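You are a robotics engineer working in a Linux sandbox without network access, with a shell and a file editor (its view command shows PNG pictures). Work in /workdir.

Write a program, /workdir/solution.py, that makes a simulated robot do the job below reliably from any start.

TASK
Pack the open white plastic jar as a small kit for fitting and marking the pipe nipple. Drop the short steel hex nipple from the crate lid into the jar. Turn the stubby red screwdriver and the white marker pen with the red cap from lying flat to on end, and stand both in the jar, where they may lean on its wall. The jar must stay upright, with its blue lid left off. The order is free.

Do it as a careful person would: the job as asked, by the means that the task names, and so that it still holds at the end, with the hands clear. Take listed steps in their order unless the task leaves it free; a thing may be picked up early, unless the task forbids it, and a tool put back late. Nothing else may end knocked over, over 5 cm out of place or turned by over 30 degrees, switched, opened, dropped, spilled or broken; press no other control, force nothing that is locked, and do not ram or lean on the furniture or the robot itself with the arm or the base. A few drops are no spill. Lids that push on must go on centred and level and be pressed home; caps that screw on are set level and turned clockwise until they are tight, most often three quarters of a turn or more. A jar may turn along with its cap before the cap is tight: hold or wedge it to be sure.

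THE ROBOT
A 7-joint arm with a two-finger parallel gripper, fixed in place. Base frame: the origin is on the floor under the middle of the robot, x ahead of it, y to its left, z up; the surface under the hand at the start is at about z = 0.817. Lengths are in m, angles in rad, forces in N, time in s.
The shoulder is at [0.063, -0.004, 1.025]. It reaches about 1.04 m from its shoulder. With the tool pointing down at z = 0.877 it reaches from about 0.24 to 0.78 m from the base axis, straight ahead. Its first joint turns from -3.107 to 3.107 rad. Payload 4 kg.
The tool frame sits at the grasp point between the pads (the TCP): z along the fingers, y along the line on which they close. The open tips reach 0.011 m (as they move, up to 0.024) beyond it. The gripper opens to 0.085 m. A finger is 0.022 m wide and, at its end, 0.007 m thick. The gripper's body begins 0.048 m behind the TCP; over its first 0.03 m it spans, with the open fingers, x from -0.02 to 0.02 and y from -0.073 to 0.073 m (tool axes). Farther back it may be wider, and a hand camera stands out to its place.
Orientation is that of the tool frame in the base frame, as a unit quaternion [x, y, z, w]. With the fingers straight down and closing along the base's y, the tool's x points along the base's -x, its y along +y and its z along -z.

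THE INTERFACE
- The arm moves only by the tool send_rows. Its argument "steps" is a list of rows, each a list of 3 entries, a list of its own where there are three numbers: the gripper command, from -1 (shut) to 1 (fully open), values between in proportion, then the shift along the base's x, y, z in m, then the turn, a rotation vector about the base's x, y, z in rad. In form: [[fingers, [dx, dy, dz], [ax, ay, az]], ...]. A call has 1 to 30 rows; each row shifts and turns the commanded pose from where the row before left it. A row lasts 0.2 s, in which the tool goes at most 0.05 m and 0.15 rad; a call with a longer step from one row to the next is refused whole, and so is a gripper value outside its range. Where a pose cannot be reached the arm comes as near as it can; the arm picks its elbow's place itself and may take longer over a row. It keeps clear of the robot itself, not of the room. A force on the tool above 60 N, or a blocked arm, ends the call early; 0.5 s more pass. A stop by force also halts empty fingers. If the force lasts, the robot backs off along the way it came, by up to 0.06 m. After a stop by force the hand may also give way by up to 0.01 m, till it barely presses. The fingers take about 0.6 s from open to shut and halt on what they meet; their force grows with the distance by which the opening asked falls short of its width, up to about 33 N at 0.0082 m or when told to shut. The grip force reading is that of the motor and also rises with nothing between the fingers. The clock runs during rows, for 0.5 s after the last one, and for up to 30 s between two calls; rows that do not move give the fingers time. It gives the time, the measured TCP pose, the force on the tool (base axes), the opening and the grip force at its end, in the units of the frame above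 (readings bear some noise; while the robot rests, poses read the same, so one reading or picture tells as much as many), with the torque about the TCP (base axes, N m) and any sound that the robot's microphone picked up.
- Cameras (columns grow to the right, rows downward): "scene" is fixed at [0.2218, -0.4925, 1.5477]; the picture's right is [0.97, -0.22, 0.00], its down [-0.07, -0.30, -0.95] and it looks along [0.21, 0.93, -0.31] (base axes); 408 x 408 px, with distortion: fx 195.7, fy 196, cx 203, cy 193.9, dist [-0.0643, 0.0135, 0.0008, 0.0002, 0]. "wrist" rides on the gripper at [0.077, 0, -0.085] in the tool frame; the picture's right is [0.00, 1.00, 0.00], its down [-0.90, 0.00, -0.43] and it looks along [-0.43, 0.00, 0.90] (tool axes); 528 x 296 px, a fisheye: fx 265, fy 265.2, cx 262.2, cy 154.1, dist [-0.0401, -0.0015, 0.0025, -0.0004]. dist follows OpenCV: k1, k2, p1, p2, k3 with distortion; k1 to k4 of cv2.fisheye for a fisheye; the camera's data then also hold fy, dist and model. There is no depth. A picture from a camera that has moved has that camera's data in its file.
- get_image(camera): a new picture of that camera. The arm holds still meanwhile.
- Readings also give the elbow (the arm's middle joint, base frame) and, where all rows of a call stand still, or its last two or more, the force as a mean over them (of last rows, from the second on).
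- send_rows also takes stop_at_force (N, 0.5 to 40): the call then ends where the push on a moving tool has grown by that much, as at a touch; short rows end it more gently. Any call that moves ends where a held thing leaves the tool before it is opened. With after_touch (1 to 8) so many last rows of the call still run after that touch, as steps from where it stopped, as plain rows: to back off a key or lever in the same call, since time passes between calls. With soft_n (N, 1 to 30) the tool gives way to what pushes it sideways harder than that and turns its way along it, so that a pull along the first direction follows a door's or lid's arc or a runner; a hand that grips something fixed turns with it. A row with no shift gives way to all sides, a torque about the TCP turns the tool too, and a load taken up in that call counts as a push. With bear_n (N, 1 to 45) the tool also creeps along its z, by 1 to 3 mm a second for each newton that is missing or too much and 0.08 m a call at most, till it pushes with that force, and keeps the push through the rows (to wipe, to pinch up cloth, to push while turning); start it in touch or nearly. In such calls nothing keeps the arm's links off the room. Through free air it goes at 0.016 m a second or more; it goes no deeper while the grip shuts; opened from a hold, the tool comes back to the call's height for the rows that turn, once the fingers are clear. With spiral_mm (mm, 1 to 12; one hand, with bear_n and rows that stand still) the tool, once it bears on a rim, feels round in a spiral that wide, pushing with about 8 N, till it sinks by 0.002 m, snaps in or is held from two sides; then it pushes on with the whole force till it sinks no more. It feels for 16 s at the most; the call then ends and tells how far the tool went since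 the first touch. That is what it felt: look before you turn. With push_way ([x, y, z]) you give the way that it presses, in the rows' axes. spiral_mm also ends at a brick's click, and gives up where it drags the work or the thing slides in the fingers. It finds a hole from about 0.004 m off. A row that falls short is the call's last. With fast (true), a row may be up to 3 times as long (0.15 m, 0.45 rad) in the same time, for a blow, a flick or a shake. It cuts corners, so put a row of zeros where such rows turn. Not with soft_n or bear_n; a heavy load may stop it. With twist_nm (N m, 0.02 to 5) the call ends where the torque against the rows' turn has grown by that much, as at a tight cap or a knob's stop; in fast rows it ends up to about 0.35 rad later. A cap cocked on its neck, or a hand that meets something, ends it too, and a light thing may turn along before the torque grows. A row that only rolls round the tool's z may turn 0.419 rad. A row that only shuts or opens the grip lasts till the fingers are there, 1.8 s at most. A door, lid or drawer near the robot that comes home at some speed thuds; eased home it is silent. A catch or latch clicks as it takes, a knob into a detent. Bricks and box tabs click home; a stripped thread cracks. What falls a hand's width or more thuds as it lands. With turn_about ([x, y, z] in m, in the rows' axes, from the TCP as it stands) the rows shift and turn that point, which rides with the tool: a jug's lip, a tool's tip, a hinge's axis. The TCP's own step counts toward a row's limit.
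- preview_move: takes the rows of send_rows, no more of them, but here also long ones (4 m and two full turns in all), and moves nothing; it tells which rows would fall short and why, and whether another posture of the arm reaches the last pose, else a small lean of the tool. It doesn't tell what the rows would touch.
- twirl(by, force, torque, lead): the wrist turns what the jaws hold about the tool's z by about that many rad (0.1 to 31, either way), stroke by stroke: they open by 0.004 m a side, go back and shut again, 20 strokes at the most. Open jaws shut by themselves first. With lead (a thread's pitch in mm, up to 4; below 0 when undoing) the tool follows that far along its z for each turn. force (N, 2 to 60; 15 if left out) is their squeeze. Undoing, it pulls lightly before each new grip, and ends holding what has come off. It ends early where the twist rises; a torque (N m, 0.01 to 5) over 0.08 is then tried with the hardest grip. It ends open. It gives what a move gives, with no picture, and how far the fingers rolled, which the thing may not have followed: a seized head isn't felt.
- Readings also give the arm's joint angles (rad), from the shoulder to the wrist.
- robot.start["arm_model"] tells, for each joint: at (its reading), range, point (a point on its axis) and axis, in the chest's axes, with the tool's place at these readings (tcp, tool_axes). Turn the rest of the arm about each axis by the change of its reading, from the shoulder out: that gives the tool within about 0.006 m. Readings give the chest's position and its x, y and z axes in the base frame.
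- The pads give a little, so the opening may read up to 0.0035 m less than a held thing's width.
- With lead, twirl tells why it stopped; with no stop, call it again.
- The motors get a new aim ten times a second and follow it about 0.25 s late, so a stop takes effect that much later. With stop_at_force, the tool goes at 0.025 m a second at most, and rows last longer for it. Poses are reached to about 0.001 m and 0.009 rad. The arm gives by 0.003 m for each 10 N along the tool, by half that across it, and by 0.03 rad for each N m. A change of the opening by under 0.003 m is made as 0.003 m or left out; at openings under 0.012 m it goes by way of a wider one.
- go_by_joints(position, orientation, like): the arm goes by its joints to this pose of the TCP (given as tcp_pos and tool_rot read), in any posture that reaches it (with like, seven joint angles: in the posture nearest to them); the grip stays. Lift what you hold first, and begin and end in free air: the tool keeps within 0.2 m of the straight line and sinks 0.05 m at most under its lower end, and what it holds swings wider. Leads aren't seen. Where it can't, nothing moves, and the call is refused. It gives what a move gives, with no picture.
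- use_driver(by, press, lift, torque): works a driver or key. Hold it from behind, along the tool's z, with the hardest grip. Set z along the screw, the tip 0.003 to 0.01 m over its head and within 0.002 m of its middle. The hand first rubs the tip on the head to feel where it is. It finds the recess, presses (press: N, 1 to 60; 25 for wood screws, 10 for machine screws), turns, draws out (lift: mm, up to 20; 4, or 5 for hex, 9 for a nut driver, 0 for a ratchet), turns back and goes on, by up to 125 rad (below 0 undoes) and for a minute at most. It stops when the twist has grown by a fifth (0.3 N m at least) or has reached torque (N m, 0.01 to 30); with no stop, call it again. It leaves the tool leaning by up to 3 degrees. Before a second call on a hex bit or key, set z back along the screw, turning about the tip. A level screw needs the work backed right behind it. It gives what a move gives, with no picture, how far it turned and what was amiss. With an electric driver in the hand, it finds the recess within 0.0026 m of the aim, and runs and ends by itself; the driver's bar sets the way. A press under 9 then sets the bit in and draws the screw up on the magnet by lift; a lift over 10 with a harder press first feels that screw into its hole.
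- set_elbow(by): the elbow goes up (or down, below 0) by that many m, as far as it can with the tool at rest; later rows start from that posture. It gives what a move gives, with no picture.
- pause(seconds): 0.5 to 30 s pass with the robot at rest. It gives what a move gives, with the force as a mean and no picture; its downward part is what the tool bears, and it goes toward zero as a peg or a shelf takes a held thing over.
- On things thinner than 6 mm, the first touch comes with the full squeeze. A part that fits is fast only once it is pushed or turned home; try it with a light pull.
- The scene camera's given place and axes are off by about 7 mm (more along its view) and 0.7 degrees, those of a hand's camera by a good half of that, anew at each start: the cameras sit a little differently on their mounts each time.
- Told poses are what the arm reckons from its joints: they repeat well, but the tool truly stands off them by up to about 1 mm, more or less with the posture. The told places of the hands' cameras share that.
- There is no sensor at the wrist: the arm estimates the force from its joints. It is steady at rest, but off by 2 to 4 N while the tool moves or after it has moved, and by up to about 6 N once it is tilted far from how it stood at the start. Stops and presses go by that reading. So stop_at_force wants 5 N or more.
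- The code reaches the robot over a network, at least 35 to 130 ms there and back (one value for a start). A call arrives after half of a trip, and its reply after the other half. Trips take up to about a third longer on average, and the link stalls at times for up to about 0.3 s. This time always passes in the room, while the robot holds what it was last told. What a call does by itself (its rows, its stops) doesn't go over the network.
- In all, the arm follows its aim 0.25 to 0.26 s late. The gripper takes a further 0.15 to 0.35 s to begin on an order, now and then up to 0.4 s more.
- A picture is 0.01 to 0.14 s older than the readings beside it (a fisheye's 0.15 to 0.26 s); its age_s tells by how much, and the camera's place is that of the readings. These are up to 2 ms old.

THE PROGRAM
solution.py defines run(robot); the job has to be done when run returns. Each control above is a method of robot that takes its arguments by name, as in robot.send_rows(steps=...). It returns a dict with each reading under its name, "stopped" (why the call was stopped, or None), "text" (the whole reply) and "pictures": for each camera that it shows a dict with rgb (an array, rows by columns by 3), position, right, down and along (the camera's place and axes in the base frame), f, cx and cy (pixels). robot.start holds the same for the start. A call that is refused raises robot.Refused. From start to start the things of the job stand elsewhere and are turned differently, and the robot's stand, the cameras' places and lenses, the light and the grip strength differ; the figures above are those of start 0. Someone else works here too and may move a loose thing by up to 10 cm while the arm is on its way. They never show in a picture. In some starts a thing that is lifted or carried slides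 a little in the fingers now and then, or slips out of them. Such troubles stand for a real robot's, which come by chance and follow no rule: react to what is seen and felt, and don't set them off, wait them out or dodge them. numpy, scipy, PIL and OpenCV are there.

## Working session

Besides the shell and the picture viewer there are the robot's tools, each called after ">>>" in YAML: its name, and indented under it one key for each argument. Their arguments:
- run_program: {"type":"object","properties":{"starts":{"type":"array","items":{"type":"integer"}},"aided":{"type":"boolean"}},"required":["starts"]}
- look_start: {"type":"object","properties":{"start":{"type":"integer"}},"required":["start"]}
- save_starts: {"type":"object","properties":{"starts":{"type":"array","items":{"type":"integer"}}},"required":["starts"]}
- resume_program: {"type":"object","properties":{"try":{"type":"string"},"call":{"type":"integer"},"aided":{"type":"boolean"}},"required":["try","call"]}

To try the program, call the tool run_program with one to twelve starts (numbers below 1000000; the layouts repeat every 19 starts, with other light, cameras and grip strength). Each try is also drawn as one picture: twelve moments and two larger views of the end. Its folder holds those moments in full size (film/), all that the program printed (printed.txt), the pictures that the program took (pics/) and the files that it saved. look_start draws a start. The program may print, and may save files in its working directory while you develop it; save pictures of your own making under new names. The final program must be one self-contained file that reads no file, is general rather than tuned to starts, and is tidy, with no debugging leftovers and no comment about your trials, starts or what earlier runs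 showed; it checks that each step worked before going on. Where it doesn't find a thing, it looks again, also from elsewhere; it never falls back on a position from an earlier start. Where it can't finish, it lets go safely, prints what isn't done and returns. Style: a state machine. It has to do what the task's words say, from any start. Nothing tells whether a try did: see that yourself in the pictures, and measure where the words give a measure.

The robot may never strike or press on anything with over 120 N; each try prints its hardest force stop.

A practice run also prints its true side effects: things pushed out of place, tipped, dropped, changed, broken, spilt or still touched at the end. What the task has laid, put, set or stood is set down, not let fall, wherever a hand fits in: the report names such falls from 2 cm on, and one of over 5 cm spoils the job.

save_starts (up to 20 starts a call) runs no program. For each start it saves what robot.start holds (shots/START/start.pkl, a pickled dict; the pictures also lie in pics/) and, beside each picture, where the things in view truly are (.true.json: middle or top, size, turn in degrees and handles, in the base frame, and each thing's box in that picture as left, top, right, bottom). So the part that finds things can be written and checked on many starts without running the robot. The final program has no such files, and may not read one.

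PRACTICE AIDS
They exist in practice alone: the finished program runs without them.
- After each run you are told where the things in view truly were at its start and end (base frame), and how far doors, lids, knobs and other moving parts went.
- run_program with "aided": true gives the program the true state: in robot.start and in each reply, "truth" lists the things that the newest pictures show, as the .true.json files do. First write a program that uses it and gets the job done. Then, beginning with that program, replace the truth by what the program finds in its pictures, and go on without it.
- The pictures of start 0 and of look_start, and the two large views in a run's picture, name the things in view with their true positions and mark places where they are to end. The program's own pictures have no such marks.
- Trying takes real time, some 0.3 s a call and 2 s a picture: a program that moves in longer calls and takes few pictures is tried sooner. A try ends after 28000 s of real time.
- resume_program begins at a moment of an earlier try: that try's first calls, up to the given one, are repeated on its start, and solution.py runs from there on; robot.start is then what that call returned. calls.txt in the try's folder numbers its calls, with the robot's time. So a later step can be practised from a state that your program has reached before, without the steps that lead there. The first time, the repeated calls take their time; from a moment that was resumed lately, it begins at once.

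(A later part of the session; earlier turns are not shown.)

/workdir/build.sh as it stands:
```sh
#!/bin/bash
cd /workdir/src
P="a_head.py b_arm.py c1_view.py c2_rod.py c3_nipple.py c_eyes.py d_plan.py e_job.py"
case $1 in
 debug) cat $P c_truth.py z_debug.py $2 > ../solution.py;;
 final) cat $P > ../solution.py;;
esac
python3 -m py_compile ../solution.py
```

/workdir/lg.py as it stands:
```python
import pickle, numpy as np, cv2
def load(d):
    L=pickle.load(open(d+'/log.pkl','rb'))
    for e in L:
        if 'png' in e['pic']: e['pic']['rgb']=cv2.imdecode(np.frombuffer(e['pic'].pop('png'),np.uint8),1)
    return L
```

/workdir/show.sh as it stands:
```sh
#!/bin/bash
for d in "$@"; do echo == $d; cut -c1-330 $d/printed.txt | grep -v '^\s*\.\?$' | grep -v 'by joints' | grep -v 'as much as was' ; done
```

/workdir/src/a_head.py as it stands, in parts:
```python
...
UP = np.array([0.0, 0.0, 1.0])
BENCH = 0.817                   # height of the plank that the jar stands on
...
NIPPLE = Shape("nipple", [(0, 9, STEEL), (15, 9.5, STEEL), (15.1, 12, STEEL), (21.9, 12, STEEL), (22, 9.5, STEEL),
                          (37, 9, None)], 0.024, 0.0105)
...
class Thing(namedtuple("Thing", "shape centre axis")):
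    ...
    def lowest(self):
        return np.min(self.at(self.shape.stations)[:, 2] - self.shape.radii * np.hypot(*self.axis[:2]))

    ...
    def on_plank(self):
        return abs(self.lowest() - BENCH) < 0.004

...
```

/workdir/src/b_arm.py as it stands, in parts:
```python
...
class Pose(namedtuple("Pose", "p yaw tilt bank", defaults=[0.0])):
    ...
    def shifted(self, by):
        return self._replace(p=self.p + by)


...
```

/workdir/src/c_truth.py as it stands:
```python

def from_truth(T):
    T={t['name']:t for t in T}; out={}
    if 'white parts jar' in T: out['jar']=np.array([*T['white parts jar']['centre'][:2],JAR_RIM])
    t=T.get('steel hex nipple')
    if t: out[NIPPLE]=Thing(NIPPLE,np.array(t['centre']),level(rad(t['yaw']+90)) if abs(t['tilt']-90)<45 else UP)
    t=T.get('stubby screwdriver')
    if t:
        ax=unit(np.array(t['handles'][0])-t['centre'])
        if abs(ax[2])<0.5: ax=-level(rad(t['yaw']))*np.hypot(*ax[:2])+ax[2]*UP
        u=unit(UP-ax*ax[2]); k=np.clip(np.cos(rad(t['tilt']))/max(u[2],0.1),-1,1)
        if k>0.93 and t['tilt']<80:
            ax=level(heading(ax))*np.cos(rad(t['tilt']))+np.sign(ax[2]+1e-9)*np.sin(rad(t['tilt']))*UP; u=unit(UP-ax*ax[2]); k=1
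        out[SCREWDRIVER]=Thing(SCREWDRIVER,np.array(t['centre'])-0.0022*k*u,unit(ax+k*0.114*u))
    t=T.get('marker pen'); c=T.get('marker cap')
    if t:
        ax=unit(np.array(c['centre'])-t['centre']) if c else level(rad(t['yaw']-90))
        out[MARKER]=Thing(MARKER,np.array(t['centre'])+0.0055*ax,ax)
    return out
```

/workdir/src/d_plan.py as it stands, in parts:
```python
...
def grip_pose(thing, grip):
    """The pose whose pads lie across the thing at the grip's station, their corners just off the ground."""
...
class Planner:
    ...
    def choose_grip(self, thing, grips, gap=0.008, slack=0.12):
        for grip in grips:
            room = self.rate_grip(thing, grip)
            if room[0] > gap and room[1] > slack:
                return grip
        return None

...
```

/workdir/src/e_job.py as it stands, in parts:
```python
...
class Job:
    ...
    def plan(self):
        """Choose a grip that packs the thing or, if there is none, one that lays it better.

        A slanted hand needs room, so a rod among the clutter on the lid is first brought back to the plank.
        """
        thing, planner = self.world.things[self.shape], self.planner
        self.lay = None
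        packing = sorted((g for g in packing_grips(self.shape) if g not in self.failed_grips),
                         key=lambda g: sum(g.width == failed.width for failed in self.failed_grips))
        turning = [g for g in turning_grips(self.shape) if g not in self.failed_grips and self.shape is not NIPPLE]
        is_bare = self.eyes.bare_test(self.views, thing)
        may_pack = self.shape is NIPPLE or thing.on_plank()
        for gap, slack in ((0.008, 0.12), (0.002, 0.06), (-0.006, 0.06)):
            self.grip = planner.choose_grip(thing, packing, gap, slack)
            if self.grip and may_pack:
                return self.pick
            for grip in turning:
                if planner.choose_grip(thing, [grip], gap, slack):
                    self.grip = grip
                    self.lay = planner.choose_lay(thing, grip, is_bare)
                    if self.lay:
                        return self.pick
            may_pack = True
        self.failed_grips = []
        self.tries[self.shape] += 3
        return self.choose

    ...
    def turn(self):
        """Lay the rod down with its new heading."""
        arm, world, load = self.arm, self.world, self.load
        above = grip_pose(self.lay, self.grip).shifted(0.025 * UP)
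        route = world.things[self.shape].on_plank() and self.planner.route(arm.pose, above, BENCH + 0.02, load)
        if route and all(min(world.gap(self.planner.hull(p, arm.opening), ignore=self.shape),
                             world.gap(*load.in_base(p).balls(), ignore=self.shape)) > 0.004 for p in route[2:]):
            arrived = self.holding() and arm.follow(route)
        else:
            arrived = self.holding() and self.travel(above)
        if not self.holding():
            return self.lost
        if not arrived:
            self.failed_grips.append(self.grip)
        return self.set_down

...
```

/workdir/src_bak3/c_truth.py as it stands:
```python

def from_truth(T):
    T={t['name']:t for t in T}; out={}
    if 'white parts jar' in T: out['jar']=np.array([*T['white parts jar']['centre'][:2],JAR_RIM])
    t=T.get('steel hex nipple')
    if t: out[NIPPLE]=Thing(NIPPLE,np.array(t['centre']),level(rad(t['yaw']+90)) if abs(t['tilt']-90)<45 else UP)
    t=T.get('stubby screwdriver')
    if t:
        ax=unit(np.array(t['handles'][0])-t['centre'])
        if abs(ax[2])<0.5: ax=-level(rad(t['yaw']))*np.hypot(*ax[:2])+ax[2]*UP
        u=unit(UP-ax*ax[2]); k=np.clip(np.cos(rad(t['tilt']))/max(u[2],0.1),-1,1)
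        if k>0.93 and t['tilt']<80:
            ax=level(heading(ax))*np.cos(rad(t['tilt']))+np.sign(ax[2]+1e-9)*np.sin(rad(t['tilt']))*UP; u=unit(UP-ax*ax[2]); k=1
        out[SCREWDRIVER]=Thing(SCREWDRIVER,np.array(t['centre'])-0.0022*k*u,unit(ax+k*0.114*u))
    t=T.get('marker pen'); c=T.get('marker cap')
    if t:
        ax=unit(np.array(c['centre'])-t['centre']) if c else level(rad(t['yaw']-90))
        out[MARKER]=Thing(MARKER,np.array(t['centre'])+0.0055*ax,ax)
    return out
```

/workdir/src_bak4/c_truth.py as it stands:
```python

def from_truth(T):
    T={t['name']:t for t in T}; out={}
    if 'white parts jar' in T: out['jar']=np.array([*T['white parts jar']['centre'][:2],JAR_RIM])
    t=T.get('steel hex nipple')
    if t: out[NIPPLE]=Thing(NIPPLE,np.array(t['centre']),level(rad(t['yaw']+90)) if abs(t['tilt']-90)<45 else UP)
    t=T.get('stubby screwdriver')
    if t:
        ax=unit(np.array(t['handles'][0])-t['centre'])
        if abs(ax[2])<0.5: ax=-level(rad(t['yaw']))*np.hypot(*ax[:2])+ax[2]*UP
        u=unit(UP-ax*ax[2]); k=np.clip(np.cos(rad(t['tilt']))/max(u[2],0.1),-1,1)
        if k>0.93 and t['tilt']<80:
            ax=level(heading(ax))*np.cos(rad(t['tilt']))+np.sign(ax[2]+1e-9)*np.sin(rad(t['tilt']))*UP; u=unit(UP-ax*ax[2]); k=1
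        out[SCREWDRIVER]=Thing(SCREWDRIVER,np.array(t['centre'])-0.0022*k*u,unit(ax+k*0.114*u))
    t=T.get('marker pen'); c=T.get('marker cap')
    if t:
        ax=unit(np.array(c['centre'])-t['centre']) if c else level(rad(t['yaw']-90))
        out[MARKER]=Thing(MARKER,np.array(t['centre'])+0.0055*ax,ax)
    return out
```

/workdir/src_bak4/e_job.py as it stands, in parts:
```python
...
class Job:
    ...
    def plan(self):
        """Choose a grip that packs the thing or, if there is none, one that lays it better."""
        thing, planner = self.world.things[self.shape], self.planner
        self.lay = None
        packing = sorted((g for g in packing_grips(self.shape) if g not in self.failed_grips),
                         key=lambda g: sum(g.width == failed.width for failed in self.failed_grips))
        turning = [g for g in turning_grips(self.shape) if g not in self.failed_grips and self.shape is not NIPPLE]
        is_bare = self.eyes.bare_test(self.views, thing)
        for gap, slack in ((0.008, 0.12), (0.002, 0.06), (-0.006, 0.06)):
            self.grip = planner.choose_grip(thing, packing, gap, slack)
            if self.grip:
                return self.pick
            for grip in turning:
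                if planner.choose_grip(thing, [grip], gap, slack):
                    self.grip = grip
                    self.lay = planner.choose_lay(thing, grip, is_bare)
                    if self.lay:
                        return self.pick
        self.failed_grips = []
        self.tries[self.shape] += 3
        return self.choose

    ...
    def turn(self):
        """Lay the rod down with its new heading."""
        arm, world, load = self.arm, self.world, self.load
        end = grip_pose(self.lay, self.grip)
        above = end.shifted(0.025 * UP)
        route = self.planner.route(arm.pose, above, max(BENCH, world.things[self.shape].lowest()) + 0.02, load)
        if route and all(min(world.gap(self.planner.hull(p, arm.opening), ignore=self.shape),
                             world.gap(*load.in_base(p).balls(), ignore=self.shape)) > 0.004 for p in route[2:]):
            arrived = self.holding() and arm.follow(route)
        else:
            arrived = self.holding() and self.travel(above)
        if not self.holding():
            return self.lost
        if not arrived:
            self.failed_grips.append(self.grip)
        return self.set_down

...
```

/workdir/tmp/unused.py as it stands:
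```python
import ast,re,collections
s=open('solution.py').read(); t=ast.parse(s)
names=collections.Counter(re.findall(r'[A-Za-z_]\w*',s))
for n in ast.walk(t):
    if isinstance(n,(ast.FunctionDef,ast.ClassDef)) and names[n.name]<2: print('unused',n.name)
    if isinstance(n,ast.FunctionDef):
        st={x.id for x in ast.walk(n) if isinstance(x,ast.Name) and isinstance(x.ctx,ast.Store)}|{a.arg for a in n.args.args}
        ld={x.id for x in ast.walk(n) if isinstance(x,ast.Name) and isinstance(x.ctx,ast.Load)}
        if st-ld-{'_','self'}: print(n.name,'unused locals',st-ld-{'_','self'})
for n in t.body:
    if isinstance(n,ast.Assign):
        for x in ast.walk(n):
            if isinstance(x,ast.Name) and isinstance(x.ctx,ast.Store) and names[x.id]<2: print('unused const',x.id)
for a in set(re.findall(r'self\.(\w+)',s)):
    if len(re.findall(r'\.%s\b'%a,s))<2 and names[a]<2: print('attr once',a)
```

```bash
cd /workdir && ./show.sh runs/026_start42 | grep -v SHORT | cut -c1-200
```

```text
== runs/026_start42
[1 136s cpu0.0] begin 
[5 141s cpu0.8] survey 
[15 159s cpu0.8] calibrate 
[25 174s cpu0.9] inspect jar [0.3689 0.2342] nip c=[0.3689, 0.2552, 0.8315] hd=7 pitch=0 {nip err [0.9, 0.2, 0.5] 3}
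[57 233s cpu2.0] locate scr c=[0.6214, -0.1098, 0.8235] hd=69 pitch=-7 jar [0.3691 0.2343] {scr err [0.4, 0.1, 2.4] 2}
[57 233s cpu0.1] plan [0.02, 0.0, 0.0, 0.053] lay scr c=[0.6855, -0.0807, 0.8305] hd=104 pitch=6
    call 66 send_rows | stopped in row 3: the held thing left the tool; the commanded pose is  |  [0.628, -0.0915, 0.8578] 0.0 [-0.7, 0.8, 3.8] 
[66 247s cpu0.4] pick w 0.0000 load scr c=[0.0196, 0.0, 0.0093] hd=180 pitch=8 at scr c=[0.6213, -0.1099, 0.8235] hd=69 pitch=-7 {scr err [0.3, 0.0, 2.4] 2}
[66 247s cpu0.0] turn 
The screwdriver slipped out of the fingers.
[67 248s cpu0.0] lost 
[77 265s cpu1.6] inspect jar [0.3691 0.234 ] nip c=[0.3691, 0.255, 0.8315] hd=7 pitch=0 {nip err [1.1, -0.0, 0.5] 3}
[86 278s cpu0.8] locate scr c=[0.6323, -0.1114, 0.8135] hd=75 pitch=6 jar [0.3691 0.234 ] {scr err [2.4, -0.1, -2.7] 6}
[86 278s cpu0.1] plan [0.02, 0.0, 0.0, 0.053] lay scr c=[0.673, -0.0594, 0.8305] hd=106 pitch=6
[94 290s cpu0.3] pick  at scr c=[0.6327, -0.1094, 0.8135] hd=75 pitch=6
[103 301s cpu0.8] locate scr c=[0.6324, -0.1111, 0.8135] hd=75 pitch=6 jar [0.3691 0.234 ] {scr err [2.5, 0.1, -2.7] 6}
[103 301s cpu0.1] plan [0.02, 180.0, 0.0, 0.053] lay scr c=[0.6731, -0.0591, 0.8305] hd=106 pitch=6
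[111 314s cpu0.3] pick  at scr c=[0.6317, -0.1123, 0.8135] hd=76 pitch=6
[120 325s cpu1.0] locate scr c=[0.6326, -0.1111, 0.8135] hd=75 pitch=6 jar [0.3691 0.234 ] {scr err [2.6, 0.1, -2.7] 7}
[120 325s cpu0.1] plan [0.02, 0.0, -15.0, 0.053] lay scr c=[0.6732, -0.0591, 0.8305] hd=106 pitch=6
[129 339s cpu0.3] pick w 0.0363 load scr c=[0.0175, 0.0, 0.0209] hd=180 pitch=-21 at scr c=[0.632, -0.1104, 0.8135] hd=76 pitch=6 {scr err [2.0, 0.8, -2.7] 7}
[130 342s cpu0.0] turn 
[133 348s cpu0.0] set_down 
[142 358s cpu1.0] locate scr c=[0.67, -0.0627, 0.8135] hd=112 pitch=6 jar [0.3691 0.234 ] {scr err [0.8, -1.2, 1.5] 3}
[142 358s cpu0.1] plan [0.02, 0.0, -15.0, 0.053] lay scr c=[0.6744, -0.0604, 0.8305] hd=126 pitch=6
[151 371s cpu0.3] pick w 0.0356 load scr c=[0.0185, 0.0, 0.0187] hd=-180 pitch=-21 at scr c=[0.6692, -0.0624, 0.8135] hd=112 pitch=6 {scr err [0.1, -0.9, 1.5] 2}
[152 374s cpu0.0] turn 
[155 379s cpu0.0] set_down 
[164 390s cpu1.1] locate scr c=[0.6757, -0.0614, 0.8135] hd=124 pitch=6 jar [0.3691 0.234 ] {scr err [0.4, -1.1, 1.5] 3}
[164 390s cpu0.1] plan [0.02, 0.0, -15.0, 0.053] lay scr c=[0.6699, -0.0643, 0.8305] hd=106 pitch=6
    call 173 send_rows | stopped in row 3: the held thing left the tool; the commanded pose is  |  [0.6642, -0.0401, 0.8576] 0.0 [-0.8, -1.7, 2.8] 
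[173 403s cpu0.3] pick w 0.0000 load scr c=[0.0188, 0.0, 0.0185] hd=-180 pitch=-22 at scr c=[0.6751, -0.0612, 0.8135] hd=125 pitch=6 {scr err [-0.2, -0.8, 1.5] 2}
[173 403s cpu0.0] turn 
The screwdriver slipped out of the fingers.
[174 404s cpu0.0] lost 
[182 415s cpu2.5] inspect jar [0.3688 0.2342] nip c=[0.3698, 0.2552, 0.8315] hd=7 pitch=0 {nip err [1.8, 0.2, 0.5] 3}
[191 429s cpu1.1] locate scr c=[0.6837, -0.0613, 0.8135] hd=129 pitch=6 jar [0.3688 0.2342] {scr err [2.4, 0.2, 2.4] 3}
[191 429s cpu0.1] plan [0.02, 0.0, -15.0, 0.053] lay scr c=[0.6766, -0.0651, 0.8305] hd=106 pitch=6
[200 441s cpu0.3] pick w 0.0356 load scr c=[0.0187, 0.0, 0.0191] hd=180 pitch=-21 at scr c=[0.683, -0.0611, 0.8135] hd=128 pitch=6 {scr err [1.6, 0.4, 2.4] 3}
[201 444s cpu0.0] turn 
[204 449s cpu0.0] set_down 
[215 464s cpu1.2] locate scr c=[0.6802, -0.0653, 0.8135] hd=103 pitch=6 jar [0.3688 0.2342] {scr err [2.1, -0.7, 2.4] 3}
[215 464s cpu0.1] plan [0.02, 0.0, -15.0, 0.053] lay scr c=[0.681, -0.0652, 0.8305] hd=106 pitch=6
[224 477s cpu0.3] pick w 0.0353 load scr c=[0.0179, -0.0, 0.0189] hd=180 pitch=-22 at scr c=[0.6801, -0.0647, 0.8135] hd=103 pitch=6 {scr err [1.9, -0.1, 2.4] 3}
[225 479s cpu0.0] turn 
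[228 485s cpu0.0] set_down 
[237 495s cpu0.9] locate scr c=[0.6827, -0.0655, 0.8135] hd=104 pitch=6 jar [0.3688 0.2342] {scr err [1.5, 0.0, 2.4] 2}
[237 495s cpu0.1] plan [0.02, 0.0, -15.0, 0.053] lay scr c=[0.6832, -0.0655, 0.8305] hd=106 pitch=6
[246 508s cpu0.4] pick w 0.0356 load scr c=[0.019, 0.0, 0.0191] hd=-180 pitch=-21 at scr c=[0.682, -0.0652, 0.8135] hd=104 pitch=6 {scr err [0.9, 0.4, 2.4] 2}
    call 247 send_rows | stopped in row 6: the held thing left the tool; the commanded pose is  |  [0.6775, -0.0441, 0.9181] 0.0 [1.6, -0.2, 0.1] 
[247 510s cpu0.0] turn 
The screwdriver slipped out of the fingers.
[248 510s cpu0.0] lost 
[256 522s cpu2.4] inspect jar [0.369  0.2342] nip c=[0.369, 0.2552, 0.8315] hd=7 pitch=0 {nip err [1.0, 0.2, 0.5] 3}
[265 536s cpu1.1] locate scr c=[0.7121, 0.0981, 0.8305] hd=-98 pitch=6 jar [0.369  0.2342] {scr err [5.1, 0.2, -0.0] 8}
[265 536s cpu0.1] plan [0.028, 0.0, -52.0, 0.056] lay None
[274 549s cpu0.4] pick w 0.0317 load scr c=[0.0151, 0.0, 0.0369] hd=-180 pitch=-59 at scr c=[0.7118, 0.0983, 0.8305] hd=-98 pitch=6 {scr err [4.8, 0.4, -0.0] 7}
[278 556s cpu1.2] carry w 0.0317 load scr c=[0.0153, 0.0005, 0.0357] hd=-180 pitch=-58
[284 567s cpu0.1] stand scr c=[0.3716, 0.229, 0.8692] hd=-62 pitch=85 off [ 0.0021 -0.0044] tilt 26 yaw 300 entry 26 0
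[294 582s cpu3.5] inspect jar [0.3695 0.2335] nip c=[0.3695, 0.2545, 0.8315] hd=7 pitch=0 | scr c=[0.3759, 0.2242, 0.8693] hd=-54 pitch=77 {nip err [1.5, -0.5, 0.5] 3} {scr err [2.7, 2.7, 0.7] 7}
[303 594s cpu1.1] locate mar c=[0.4063, 0.3693, 0.826] hd=-180 pitch=0 jar [0.3695 0.2335] {mar err [0.8, -0.6, 0.1] 1}
[303 594s cpu0.1] plan [0.04, 0.0, -40.0, 0.038] lay None
    call 307 send_rows | stopped in row 1: the arm was blocked (arm near the robot's body); the |  [0.3511, 0.3694, 0.9607] 0.038 [0.9, -0.7, 0.7] 
    call 309 send_rows | stopped in row 1: the arm was blocked (arm near the robot's body); the |  [0.3511, 0.3695, 0.9609] 0.0383 [1.2, -1.5, 1.9] 
    call 310 send_rows | stopped in row 1: the arm was blocked (arm near the robot's body); the |  [0.3511, 0.3697, 0.9605] 0.0383 [-0.1, -2.4, 2.5] 
[311 604s cpu0.2] pick  at mar c=[0.4068, 0.3692, 0.826] hd=-180 pitch=0
[320 615s cpu1.1] locate mar c=[0.4064, 0.3693, 0.826] hd=-179 pitch=0 jar [0.3695 0.2333] {mar err [0.9, -0.6, 0.1] 1}
[320 615s cpu0.1] plan [0.04, 0.0, -34.0, 0.038] lay None
[329 627s cpu0.2] pick w 0.0201 load mar c=[0.0324, 0.0, 0.0456] hd=180 pitch=-34 at mar c=[0.4062, 0.369, 0.826] hd=-179 pitch=0 {mar err [0.7, -0.8, 0.1] 1}
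[333 635s cpu1.5] carry w 0.0201 load mar c=[0.0302, -0.0007, 0.047] hd=180 pitch=-34
[339 646s cpu0.1] stand mar c=[0.3487, 0.2302, 0.8882] hd=-177 pitch=90 off [-0.0208 -0.0033] tilt 56 yaw 120 entry 56 -0
[347 659s cpu5.4] inspect jar [0.3696 0.2335] nip c=[0.3696, 0.2545, 0.8315] hd=7 pitch=0 | scr c=[0.376, 0.2242, 0.869] hd=-54 pitch=77 | mar c=[0.3493, 0.2291, 0.889] hd=-79 pitch=89 {nip err [1.6, 
[348 665s cpu0.0] finish 
All three things are in the jar.
```

```bash
cd /workdir && python3 - <<'E'
p='src/e_job.py'; s=open(p).read()
def rep(b,a):
    global s
    assert a in s,a
    s=s.replace(a,b)
rep('''        """Choose a grip that packs the thing or, if there is none, one that lays it better."""
''','''        """Choose a grip that packs the thing or, if there is none, one that lays it better.

        A slanted hand needs room, so a rod among the clutter on the lid is first brought back to the plank.
        """
''')
rep('''        for gap, slack in ((0.008, 0.12), (0.002, 0.06), (-0.006, 0.06)):
            self.grip = planner.choose_grip(thing, packing, gap, slack)
            if self.grip:
                return self.pick
''','''        may_pack = self.shape is NIPPLE or thing.on_plank()
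        for gap, slack in ((0.008, 0.12), (0.002, 0.06), (-0.006, 0.06)):
            self.grip = planner.choose_grip(thing, packing, gap, slack)
            if self.grip and may_pack:
                return self.pick
''')
rep('''                    if self.lay:
                        return self.pick
        self.failed_grips = []
''','''                    if self.lay:
                        return self.pick
            may_pack = True
        self.failed_grips = []
''')
rep('''        end = grip_pose(self.lay, self.grip)
        above = end.shifted(0.025 * UP)
        route = self.planner.route(arm.pose, above, max(BENCH, world.things[self.shape].lowest()) + 0.02, load)
''','''        above = grip_pose(self.lay, self.grip).shifted(0.025 * UP)
        route = world.things[self.shape].on_plank() and self.planner.route(arm.pose, above, BENCH + 0.02, load)
''')
open(p,'w').write(s)
E
cp src_bak4/a_head.py src_bak4/d_plan.py src/; diff -r src src_bak4 | grep -c '^[<>]'; diff src/e_job.py src_bak4/e_job.py
python3 - <<'E'
import sys; sys.path.insert(0,'/workdir')
from lg import *
L=load('/workdir/runs/026_start42')
for e in L:
    if 296<e['call']<336: r=e['reading']; print(e['call'],e['state'],r['tcp_pos'],r['joint angles'],r['elbow'])
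E
grep -l "near the robot" runs/*/printed.txt; grep -c "near the robot" runs/02[1-4]*/printed.txt | grep -v :0
```

```text
45
275,277c275,276
<         beside = self.planner.raised(Pose(world.jar + aside + 0.04 * level(yaw), yaw, 0.0), height + 0.04)
<         for goal in (beside, None):
<             arrived = self.travel(self.planner.raised(goal or self.release, height, self.load))
---
>         for goal in (Pose(world.jar + aside + 0.04 * level(yaw), yaw, 0.0), None):
>             arrived = self.travel(self.planner.raised(goal or self.release, height + (0.04 if goal else 0), self.load))
297 locate [0.3829, 0.3448, 1.0066] [0.773, 0.161, -0.049, 1.922, 0.017, 0.621, -0.014] [0.1118, 0.043, 1.44]
299 locate [0.3651, 0.3828, 0.9878] [0.834, 0.225, -0.08, 1.904, 0.051, 0.579, -0.047] [0.1269, 0.066, 1.435]
301 locate [0.3529, 0.3124, 0.9876] [0.747, 0.087, -0.066, 2.08, 0.002, 0.531, 0.007] [0.09, 0.021, 1.444]
303 locate [0.4233, 0.3286, 0.9874] [0.709, 0.227, -0.03, 1.901, 0.014, 0.586, -0.009] [0.1351, 0.057, 1.435]
306 pick [0.3512, 0.3695, 0.9606] [1.703, 0.396, 0.504, 1.983, 0.766, 0.716, -1.824] [0.0439, 0.165, 1.412]
308 pick [0.3511, 0.3694, 0.9607] [1.703, 0.396, 0.503, 1.983, 0.766, 0.716, -1.822] [0.0439, 0.164, 1.4119]
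314 locate [0.3847, 0.345, 1.0074] [0.696, 0.168, -0.134, 1.911, 0.047, 0.628, -0.04] [0.1161, 0.0398, 1.4399]
316 locate [0.3643, 0.3833, 0.9873] [0.757, 0.23, -0.166, 1.904, 0.075, 0.576, -0.066] [0.1329, 0.061, 1.4349]
318 locate [0.3527, 0.3121, 0.9869] [0.668, 0.093, -0.152, 2.077, 0.019, 0.534, -0.01] [0.0931, 0.0191, 1.444]
320 locate [0.4231, 0.3288, 0.9873] [0.654, 0.225, -0.103, 1.908, 0.072, 0.574, -0.073] [0.137, 0.053, 1.4351]
323 pick [0.3539, 0.3689, 0.9623] [1.667, 0.379, 0.553, 1.927, 0.543, 0.71, -1.543] [0.051, 0.158, 1.415]
325 pick [0.3531, 0.368, 0.8895] [1.669, 0.527, 0.581, 2.028, 0.583, 0.487, -1.672] [0.0452, 0.2141, 1.3871]
331 carry [0.4098, 0.3032, 1.0253] [1.096, 0.412, 0.576, 1.459, -0.223, 1.333, -1.55] [0.144, 0.1491, 1.4088]
333 carry [0.3582, 0.2118, 1.0566] [0.356, 0.445, 0.538, 1.777, -0.885, 1.772, -0.628] [0.235, 0.058, 1.4029]
runs/026_start42/printed.txt
```

```bash
cd /workdir && ./build.sh final && python3 tmp/unused.py; wc solution.py; awk 'length>120' solution.py | wc -l; grep -n -i -E "truth|pickle|open\(|debug|trial|runs/" solution.py; python3 -m pyflakes solution.py 2>&1 | head; cp solution.py tmp/final_v1.py
```

```text
find_rim unused locals {'vote'}
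 1511  8934 76376 solution.py
0
516:            trials = [(x + share * change, misfit(x + share * change, blur)) for share in (0.4, 1, 2)]
517:            best = min(trials, key=lambda trial: trial[1] @ trial[1])
python3.13: No module named pyflakes
```

>>> run_program:
  starts: [100,101,102,103,104,105,106,107,108,109]

```text
start 100: the program ran to its end; ended at 249 s after 156 calls; force stops 0; side effects: none; picture: runs/027_start100/film.png
truly, at the start (base frame, m): steel hex nipple middle [0.682, 0.232, 0.81], turned 88.0 degrees; white parts jar middle [0.282, 0.236, 0.861], turned -12.0 degrees; stubby screwdriver middle [0.501, 0.128, 0.833], turned 19.0 degrees; marker pen middle [0.411, 0.42, 0.826], turned -90.0 degrees; marker cap middle [0.359, 0.419, 0.825], turned -90.0 degrees
truly, at the end (base frame, m): steel hex nipple middle [0.282, 0.26, 0.831], turned -87.0 degrees; white parts jar middle [0.282, 0.241, 0.861], turned -15.0 degrees; stubby screwdriver middle [0.289, 0.234, 0.869], turned 134.0 degrees; marker pen middle [0.264, 0.234, 0.882], turned -157.0 degrees; marker cap middle [0.263, 0.233, 0.934], turned -157.0 degrees; 53 mm O-ring middle [0.566, 0.233, 0.804], turned -90.0 degrees; flat flange gasket middle [0.566, 0.235, 0.801], turned -90.0 degrees; 45 mm O-ring middle [0.574, 0.246, 0.808], turned -90.0 degrees; 9 x 16 x 3.5 mm stem seal middle [0.572, 0.241, 0.803], turned -90.0 degrees; o-ring bag middle [0.595, 0.235, 0.804]; 28 x 50 x 5 mm rod seal middle [0.578, 0.347, 0.804], turned -90.0 degrees; 14 mm O-ring middle [0.614, 0.22, 0.802], turned -90.0 degrees; grey rubber washer middle [0.584, 0.345, 0.801], turned -90.0 degrees; 28 x 50 x 7 mm rod seal middle [0.596, 0.344, 0.81], turned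 -90.0 degrees; small o-ring bag middle [0.62, 0.235, 0.802]; 46 mm O-ring middle [0.599, 0.349, 0.815], turned -91.0 degrees
All three things are in the jar.

start 101: the program ran to its end; ended at 309 s after 194 calls; force stops 0; side effects: none; picture: runs/027_start101/film.png
truly, at the start (base frame, m): steel hex nipple middle [0.181, -0.632, 0.81], turned -2.0 degrees; white parts jar middle [0.282, -0.286, 0.861], turned -95.0 degrees; stubby screwdriver middle [0.089, -0.242, 0.833], turned 57.0 degrees; marker pen middle [0.37, -0.361, 0.826], turned 180.0 degrees; 53 mm O-ring middle [0.182, -0.516, 0.804], turned 180.0 degrees; 45 mm O-ring middle [0.196, -0.525, 0.808], turned 180.0 degrees; flat flange gasket middle [0.185, -0.517, 0.801], turned 180.0 degrees; o-ring bag middle [0.185, -0.545, 0.804]; small o-ring bag middle [0.185, -0.57, 0.802]; 46 mm O-ring middle [0.299, -0.549, 0.815], turned 179.0 degrees; 28 x 50 x 7 mm rod seal middle [0.293, -0.546, 0.81], turned 180.0 degrees; 28 x 50 x 5 mm rod seal middle [0.296, -0.528, 0.804], turned -180.0 degrees; rod seal bag middle [0.287, -0.546, 0.805]; grey rubber washer middle [0.294, -0.534, 0.801], turned 180.0 degrees; push-in elbow middle [0.233, -0.639, 0.812], turned 87.0 degrees; adjustable spanner middle [-0.09, -0.54, 0.808], turned -155.0 degrees
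truly, at the end (base frame, m): steel hex nipple middle [0.305, -0.281, 0.831], turned -164.0 degrees; white parts jar middle [0.287, -0.287, 0.861], turned -97.0 degrees; stubby screwdriver middle [0.28, -0.293, 0.869], turned 40.0 degrees; marker pen middle [0.278, -0.266, 0.894], turned 179.0 degrees; marker cap middle [0.277, -0.266, 0.842], turned 179.0 degrees; 45 mm O-ring middle [0.196, -0.524, 0.808], turned 180.0 degrees; 53 mm O-ring middle [0.182, -0.516, 0.804], turned 180.0 degrees; flat flange gasket middle [0.185, -0.517, 0.801], turned 180.0 degrees; 9 x 16 x 3.5 mm stem seal middle [0.191, -0.522, 0.803], turned 180.0 degrees; 28 x 50 x 5 mm rod seal middle [0.296, -0.528, 0.804], turned -180.0 degrees; 46 mm O-ring middle [0.299, -0.549, 0.815], turned 179.0 degrees; grey rubber washer middle [0.294, -0.534, 0.801], turned 180.0 degrees; 43 x 59 x 6.5 mm piston seal middle [0.376, -0.516, 0.812], turned -180.0 degrees; 64 mm O-ring middle [0.377, -0.521, 0.817], turned -180.0 degrees; 28 x 50 x 7 mm rod seal middle [0.293, -0.546, 0.81], turned 180.0 degrees; rod seal bag middle [0.287, -0.546, 0.804]
All three things are in the jar.

start 102: the program ran to its end; ended at 305 s after 184 calls; force stops 0; side effects: none; picture: runs/027_start102/film.png
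truly, at the start (base frame, m): steel hex nipple middle [0.682, 0.231, 0.81], turned 88.0 degrees; white parts jar middle [0.291, 0.243, 0.861], turned -67.0 degrees; stubby screwdriver middle [0.279, -0.113, 0.833], turned -3.0 degrees; marker pen middle [0.411, 0.42, 0.826], turned -90.0 degrees; marker cap middle [0.359, 0.419, 0.825], turned -90.0 degrees
truly, at the end (base frame, m): steel hex nipple middle [0.288, 0.271, 0.831], turned -79.0 degrees; white parts jar middle [0.292, 0.25, 0.861], turned -65.0 degrees; stubby screwdriver middle [0.297, 0.244, 0.869], turned 132.0 degrees; marker pen middle [0.272, 0.246, 0.882], turned 175.0 degrees; marker cap middle [0.271, 0.246, 0.934], turned 175.0 degrees; 53 mm O-ring middle [0.566, 0.233, 0.804], turned -90.0 degrees; flat flange gasket middle [0.567, 0.235, 0.801], turned -90.0 degrees; 45 mm O-ring middle [0.574, 0.246, 0.808], turned -90.0 degrees; 9 x 16 x 3.5 mm stem seal middle [0.572, 0.241, 0.803], turned -90.0 degrees; o-ring bag middle [0.595, 0.235, 0.804]; 28 x 50 x 5 mm rod seal middle [0.578, 0.347, 0.804], turned -90.0 degrees; 14 mm O-ring middle [0.614, 0.22, 0.802], turned -90.0 degrees; 14 mm O-ring middle [0.614, 0.235, 0.802], turned -90.0 degrees; grey rubber washer middle [0.584, 0.345, 0.801], turned -90.0 degrees; 28 x 50 x 7 mm rod seal middle [0.596, 0.343, 0.81], turned -90.0 degrees; 46 mm O-ring middle [0.599, 0.349, 0.815], turned -91.0 degrees
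The marker slipped out of the fingers.
All three things are in the jar.

start 103: the program ran to its end; ended at 278 s after 171 calls; force stops 0; side effects: none; picture: runs/027_start103/film.png
truly, at the start (base frame, m): steel hex nipple middle [0.682, 0.232, 0.81], turned 88.0 degrees; white parts jar middle [0.274, 0.28, 0.861], turned -63.0 degrees; stubby screwdriver middle [0.313, 0.072, 0.833], turned -54.0 degrees; marker pen middle [0.411, 0.42, 0.826], turned -90.0 degrees; marker cap middle [0.359, 0.419, 0.825], turned -90.0 degrees
truly, at the end (base frame, m): steel hex nipple middle [0.25, 0.287, 0.831], turned 64.0 degrees; white parts jar middle [0.27, 0.282, 0.861], turned -62.0 degrees; stubby screwdriver middle [0.277, 0.277, 0.869], turned 146.0 degrees; marker pen middle [0.272, 0.301, 0.882], turned -158.0 degrees; marker cap middle [0.271, 0.301, 0.934], turned -158.0 degrees; 53 mm O-ring middle [0.566, 0.233, 0.804], turned -90.0 degrees; flat flange gasket middle [0.566, 0.235, 0.801], turned -90.0 degrees; 45 mm O-ring middle [0.574, 0.246, 0.808], turned -90.0 degrees; 9 x 16 x 3.5 mm stem seal middle [0.572, 0.241, 0.803], turned -90.0 degrees; 28 x 50 x 5 mm rod seal middle [0.578, 0.347, 0.804], turned -90.0 degrees; o-ring bag middle [0.595, 0.235, 0.804]; grey rubber washer middle [0.584, 0.345, 0.801], turned -90.0 degrees; 28 x 50 x 7 mm rod seal middle [0.596, 0.344, 0.81], turned -90.0 degrees; 46 mm O-ring middle [0.599, 0.349, 0.815], turned -91.0 degrees; 43 x 59 x 6.5 mm piston seal middle [0.565, 0.426, 0.812], turned -90.0 degrees; rod seal bag middle [0.596, 0.337, 0.804]
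All three things are in the jar.

start 104: the program ran to its end; ended at 252 s after 160 calls; force stops 0; side effects: none; picture: runs/027_start104/film.png
truly, at the start (base frame, m): steel hex nipple middle [0.732, 0.231, 0.81], turned 88.0 degrees; white parts jar middle [0.351, 0.32, 0.861], turned 1.0 degrees; stubby screwdriver middle [0.513, 0.271, 0.833], turned 126.0 degrees; marker pen middle [0.461, 0.42, 0.826], turned -90.0 degrees; marker cap middle [0.409, 0.419, 0.825], turned -90.0 degrees
truly, at the end (base frame, m): steel hex nipple middle [0.34, 0.328, 0.831], turned 132.0 degrees; white parts jar middle [0.344, 0.317, 0.861], turned 2.0 degrees; stubby screwdriver middle [0.35, 0.31, 0.869], turned 137.0 degrees; marker pen middle [0.327, 0.298, 0.882], turned -159.0 degrees; marker cap middle [0.326, 0.298, 0.934], turned -159.0 degrees; 53 mm O-ring middle [0.616, 0.233, 0.804], turned -90.0 degrees; 45 mm O-ring middle [0.624, 0.246, 0.808], turned -90.0 degrees; flat flange gasket middle [0.617, 0.235, 0.801], turned -90.0 degrees; 9 x 16 x 3.5 mm stem seal middle [0.622, 0.241, 0.803], turned -90.0 degrees; 28 x 50 x 5 mm rod seal middle [0.628, 0.347, 0.804], turned -90.0 degrees; grey rubber washer middle [0.634, 0.345, 0.801], turned -90.0 degrees; 46 mm O-ring middle [0.649, 0.349, 0.815], turned -91.0 degrees; 28 x 50 x 7 mm rod seal middle [0.646, 0.343, 0.81], turned -90.0 degrees; 43 x 59 x 6.5 mm piston seal middle [0.615, 0.426, 0.812], turned -90.0 degrees; 64 mm O-ring middle [0.621, 0.427, 0.817], turned -90.0 degrees; o-ring bag middle [0.645, 0.235, 0.804]
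All three things are in the jar.

start 105: the program ran to its end; ended at 276 s after 175 calls; force stops 0; side effects: none; picture: runs/027_start105/film.png
truly, at the start (base frame, m): steel hex nipple middle [0.732, 0.231, 0.81], turned 88.0 degrees; white parts jar middle [0.317, 0.326, 0.861], turned -167.0 degrees; stubby screwdriver middle [0.47, 0.28, 0.833], turned -84.0 degrees; marker pen middle [0.461, 0.42, 0.826], turned -90.0 degrees; marker cap middle [0.409, 0.419, 0.825], turned -90.0 degrees
truly, at the end (base frame, m): steel hex nipple middle [0.296, 0.32, 0.831], turned 112.0 degrees; white parts jar middle [0.315, 0.327, 0.861], turned -168.0 degrees; stubby screwdriver middle [0.311, 0.334, 0.869], turned -50.0 degrees; marker cap middle [0.333, 0.323, 0.934], turned 172.0 degrees; 53 mm O-ring middle [0.616, 0.233, 0.804], turned -90.0 degrees; 45 mm O-ring middle [0.624, 0.246, 0.808], turned -90.0 degrees; flat flange gasket middle [0.617, 0.235, 0.801], turned -90.0 degrees; 9 x 16 x 3.5 mm stem seal middle [0.622, 0.241, 0.803], turned -90.0 degrees; 28 x 50 x 5 mm rod seal middle [0.628, 0.347, 0.804], turned -90.0 degrees; 43 x 59 x 6.5 mm piston seal middle [0.615, 0.426, 0.812], turned -90.0 degrees; 64 mm O-ring middle [0.621, 0.427, 0.817], turned -90.0 degrees; grey rubber washer middle [0.634, 0.345, 0.801], turned -90.0 degrees; 46 mm O-ring middle [0.649, 0.349, 0.815], turned -91.0 degrees; 28 x 50 x 7 mm rod seal middle [0.646, 0.343, 0.81], turned -90.0 degrees; o-ring bag middle [0.645, 0.235, 0.804]; grey rubber diaphragm middle [0.617, 0.426, 0.801], turned -90.0 degrees
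All three things are in the jar.

start 106: the program ran to its end; ended at 252 s after 156 calls; force stops 0; side effects: none; picture: runs/027_start106/film.png
truly, at the start (base frame, m): steel hex nipple middle [0.632, 0.281, 0.81], turned 88.0 degrees; white parts jar middle [0.272, 0.215, 0.861], turned -131.0 degrees; stubby screwdriver middle [0.399, 0.241, 0.833], turned -174.0 degrees; marker pen middle [0.361, 0.47, 0.826], turned -90.0 degrees; marker cap middle [0.309, 0.469, 0.825], turned -90.0 degrees
truly, at the end (base frame, m): steel hex nipple middle [0.275, 0.243, 0.831], turned -89.0 degrees; white parts jar middle [0.271, 0.22, 0.861], turned -132.0 degrees; stubby screwdriver middle [0.275, 0.213, 0.869], turned 124.0 degrees; marker pen middle [0.251, 0.218, 0.882], turned -157.0 degrees; marker cap middle [0.25, 0.218, 0.934], turned -157.0 degrees; 53 mm O-ring middle [0.516, 0.283, 0.804], turned -90.0 degrees; flat flange gasket middle [0.517, 0.285, 0.801], turned -90.0 degrees; 45 mm O-ring middle [0.524, 0.296, 0.808], turned -90.0 degrees; 9 x 16 x 3.5 mm stem seal middle [0.522, 0.291, 0.803], turned -90.0 degrees; o-ring bag middle [0.545, 0.285, 0.804]; 14 mm O-ring middle [0.564, 0.27, 0.802], turned -90.0 degrees; 14 mm O-ring middle [0.564, 0.285, 0.802], turned -90.0 degrees; small o-ring bag middle [0.57, 0.285, 0.802]; 14 mm O-ring middle [0.577, 0.277, 0.803], turned -90.0 degrees; adjustable spanner middle [0.54, 0.01, 0.808], turned -65.0 degrees; 28 x 50 x 5 mm rod seal middle [0.528, 0.397, 0.804], turned -90.0 degrees
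All three things are in the jar.

start 107: the program ran to its end; ended at 263 s after 168 calls; force stops 0; side effects: none; picture: runs/027_start107/film.png
truly, at the start (base frame, m): steel hex nipple middle [0.632, 0.231, 0.81], turned 88.0 degrees; white parts jar middle [0.32, 0.232, 0.861], turned 124.0 degrees; stubby screwdriver middle [0.416, 0.027, 0.833], turned -32.0 degrees; marker pen middle [0.361, 0.42, 0.826], turned -90.0 degrees; marker cap middle [0.309, 0.419, 0.825], turned -90.0 degrees; 53 mm O-ring middle [0.516, 0.233, 0.804], turned -90.0 degrees; 45 mm O-ring middle [0.524, 0.246, 0.808], turned -90.0 degrees; flat flange gasket middle [0.517, 0.235, 0.801], turned -90.0 degrees; 28 x 50 x 5 mm rod seal middle [0.528, 0.347, 0.804], turned -90.0 degrees; o-ring bag middle [0.545, 0.235, 0.804]; 46 mm O-ring middle [0.549, 0.349, 0.815], turned -91.0 degrees; 28 x 50 x 7 mm rod seal middle [0.546, 0.343, 0.81], turned -90.0 degrees; 43 x 59 x 6.5 mm piston seal middle [0.515, 0.426, 0.812], turned -90.0 degrees; 64 mm O-ring middle [0.521, 0.427, 0.817], turned -90.0 degrees; rod seal bag middle [0.546, 0.337, 0.805]; grey rubber diaphragm middle [0.517, 0.426, 0.801], turned -90.0 degrees
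truly, at the end (base frame, m): steel hex nipple middle [0.313, 0.248, 0.831], turned 88.0 degrees; white parts jar middle [0.32, 0.232, 0.861], turned 124.0 degrees; stubby screwdriver middle [0.317, 0.24, 0.869], turned -68.0 degrees; marker pen middle [0.326, 0.217, 0.882], turned -168.0 degrees; marker cap middle [0.324, 0.216, 0.934], turned -168.0 degrees; 53 mm O-ring middle [0.516, 0.233, 0.804], turned -90.0 degrees; 45 mm O-ring middle [0.524, 0.246, 0.808], turned -90.0 degrees; flat flange gasket middle [0.517, 0.235, 0.801], turned -90.0 degrees; 9 x 16 x 3.5 mm stem seal middle [0.522, 0.241, 0.803], turned -90.0 degrees; o-ring bag middle [0.545, 0.235, 0.804]; small o-ring bag middle [0.57, 0.235, 0.802]; 28 x 50 x 5 mm rod seal middle [0.528, 0.347, 0.804], turned -90.0 degrees; 28 x 50 x 7 mm rod seal middle [0.546, 0.343, 0.81], turned -90.0 degrees; 46 mm O-ring middle [0.549, 0.349, 0.815], turned -91.0 degrees; grey rubber washer middle [0.534, 0.345, 0.801], turned -90.0 degrees; rod seal bag middle [0.546, 0.337, 0.804]
All three things are in the jar.

start 108: the program ran to its end; ended at 264 s after 157 calls; force stops 0; side effects: none; picture: runs/027_start108/film.png
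truly, at the start (base frame, m): steel hex nipple middle [0.632, 0.181, 0.81], turned 88.0 degrees; white parts jar middle [0.293, 0.247, 0.861], turned -1.0 degrees; stubby screwdriver middle [0.405, 0.205, 0.833], turned -160.0 degrees; marker pen middle [0.361, 0.37, 0.826], turned -90.0 degrees; adjustable spanner middle [0.54, -0.09, 0.808], turned -65.0 degrees
truly, at the end (base frame, m): steel hex nipple middle [0.294, 0.272, 0.831], turned -117.0 degrees; white parts jar middle [0.291, 0.251, 0.861], turned -1.0 degrees; stubby screwdriver middle [0.295, 0.243, 0.869], turned 125.0 degrees; marker pen middle [0.275, 0.257, 0.894], turned -109.0 degrees; marker cap middle [0.274, 0.256, 0.842], turned -109.0 degrees; 53 mm O-ring middle [0.516, 0.183, 0.804], turned -90.0 degrees; 45 mm O-ring middle [0.524, 0.196, 0.808], turned -90.0 degrees; flat flange gasket middle [0.517, 0.185, 0.801], turned -90.0 degrees; 9 x 16 x 3.5 mm stem seal middle [0.522, 0.191, 0.803], turned -90.0 degrees; 28 x 50 x 5 mm rod seal middle [0.528, 0.297, 0.804], turned -90.0 degrees; o-ring bag middle [0.545, 0.185, 0.804]; 46 mm O-ring middle [0.549, 0.299, 0.815], turned -91.0 degrees; grey rubber washer middle [0.534, 0.295, 0.801], turned -90.0 degrees; 28 x 50 x 7 mm rod seal middle [0.546, 0.293, 0.81], turned -90.0 degrees; rod seal bag middle [0.546, 0.287, 0.804]; 43 x 59 x 6.5 mm piston seal middle [0.515, 0.376, 0.812], turned -90.0 degrees
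All three things are in the jar.

start 109: the program ran to its end; ended at 247 s after 155 calls; force stops 0; side effects: none; picture: runs/027_start109/film.png
truly, at the start (base frame, m): steel hex nipple middle [0.682, 0.281, 0.81], turned 88.0 degrees; white parts jar middle [0.274, 0.346, 0.861], turned -151.0 degrees; stubby screwdriver middle [0.472, 0.323, 0.833], turned -70.0 degrees; marker pen middle [0.411, 0.47, 0.826], turned -90.0 degrees; marker cap middle [0.359, 0.469, 0.825], turned -90.0 degrees; 53 mm O-ring middle [0.566, 0.283, 0.804], turned -90.0 degrees; flat flange gasket middle [0.567, 0.285, 0.801], turned -90.0 degrees; 45 mm O-ring middle [0.574, 0.296, 0.808], turned -90.0 degrees; o-ring bag middle [0.595, 0.285, 0.804]
truly, at the end (base frame, m): white parts jar middle [0.27, 0.352, 0.861], turned -153.0 degrees; stubby screwdriver middle [0.264, 0.358, 0.869], turned -47.0 degrees; marker pen middle [0.283, 0.34, 0.882], turned -156.0 degrees; marker cap middle [0.282, 0.34, 0.934], turned -156.0 degrees; 53 mm O-ring middle [0.566, 0.283, 0.804], turned -90.0 degrees; 45 mm O-ring middle [0.574, 0.296, 0.808], turned -90.0 degrees; flat flange gasket middle [0.567, 0.285, 0.801], turned -90.0 degrees; 9 x 16 x 3.5 mm stem seal middle [0.572, 0.291, 0.803], turned -90.0 degrees; 28 x 50 x 5 mm rod seal middle [0.578, 0.397, 0.804], turned -90.0 degrees; grey rubber washer middle [0.584, 0.395, 0.801], turned -90.0 degrees; o-ring bag middle [0.595, 0.285, 0.804]; 46 mm O-ring middle [0.599, 0.399, 0.815], turned -91.0 degrees; 28 x 50 x 7 mm rod seal middle [0.596, 0.393, 0.81], turned -90.0 degrees; 43 x 59 x 6.5 mm piston seal middle [0.565, 0.476, 0.812], turned -90.0 degrees; 64 mm O-ring middle [0.571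, 0.477, 0.817], turned -90.0 degrees; rod seal bag middle [0.596, 0.387, 0.804]
All three things are in the jar.
```

```bash
cd /workdir && cat > tmp/jarcrops.py <<'E'
import sys,glob,json,cv2,numpy as np
d=sys.argv[1]; jar=np.array([float(sys.argv[2]),float(sys.argv[3]),.86]); out=[]
for f in sorted(glob.glob(d+'/pics/*wrist.json')):
    c=json.load(open(f)); p=np.array(c['position'])
    if abs(p[2]-1.117)>.004 or np.linalg.norm((p-jar)[:2])>.07: continue
    l=np.array([c[k] for k in('right','down','along')])@(jar-p); r=np.hypot(*l[:2]); a=np.arctan2(r,l[2])
    u,v=(l[:2]/r*a*c['f']+(c['cx'],c['cy'])).astype(int); im=cv2.imread(f[:-4]+'png')
    im=np.pad(im,((70,70),(70,70),(0,0)))[v+10:v+130,u+10:u+130]
    im=cv2.resize((255*(im/255)**.7).astype(np.uint8),(330,330),interpolation=cv2.INTER_CUBIC); cv2.putText(im,f.split('/')[-1][:3],(4,18),0,.6,(0,255,0),2); out.append(im)
out=out[-9:]
while len(out)%3: out.append(0*out[0])
cv2.imwrite('tmp/jarcrops.png',np.vstack([np.hstack(out[i:i+3]) for i in range(0,len(out),3)]))
E
python3 tmp/jarcrops.py runs/027_start109 0.27 0.352
```

```text
(no output)
```

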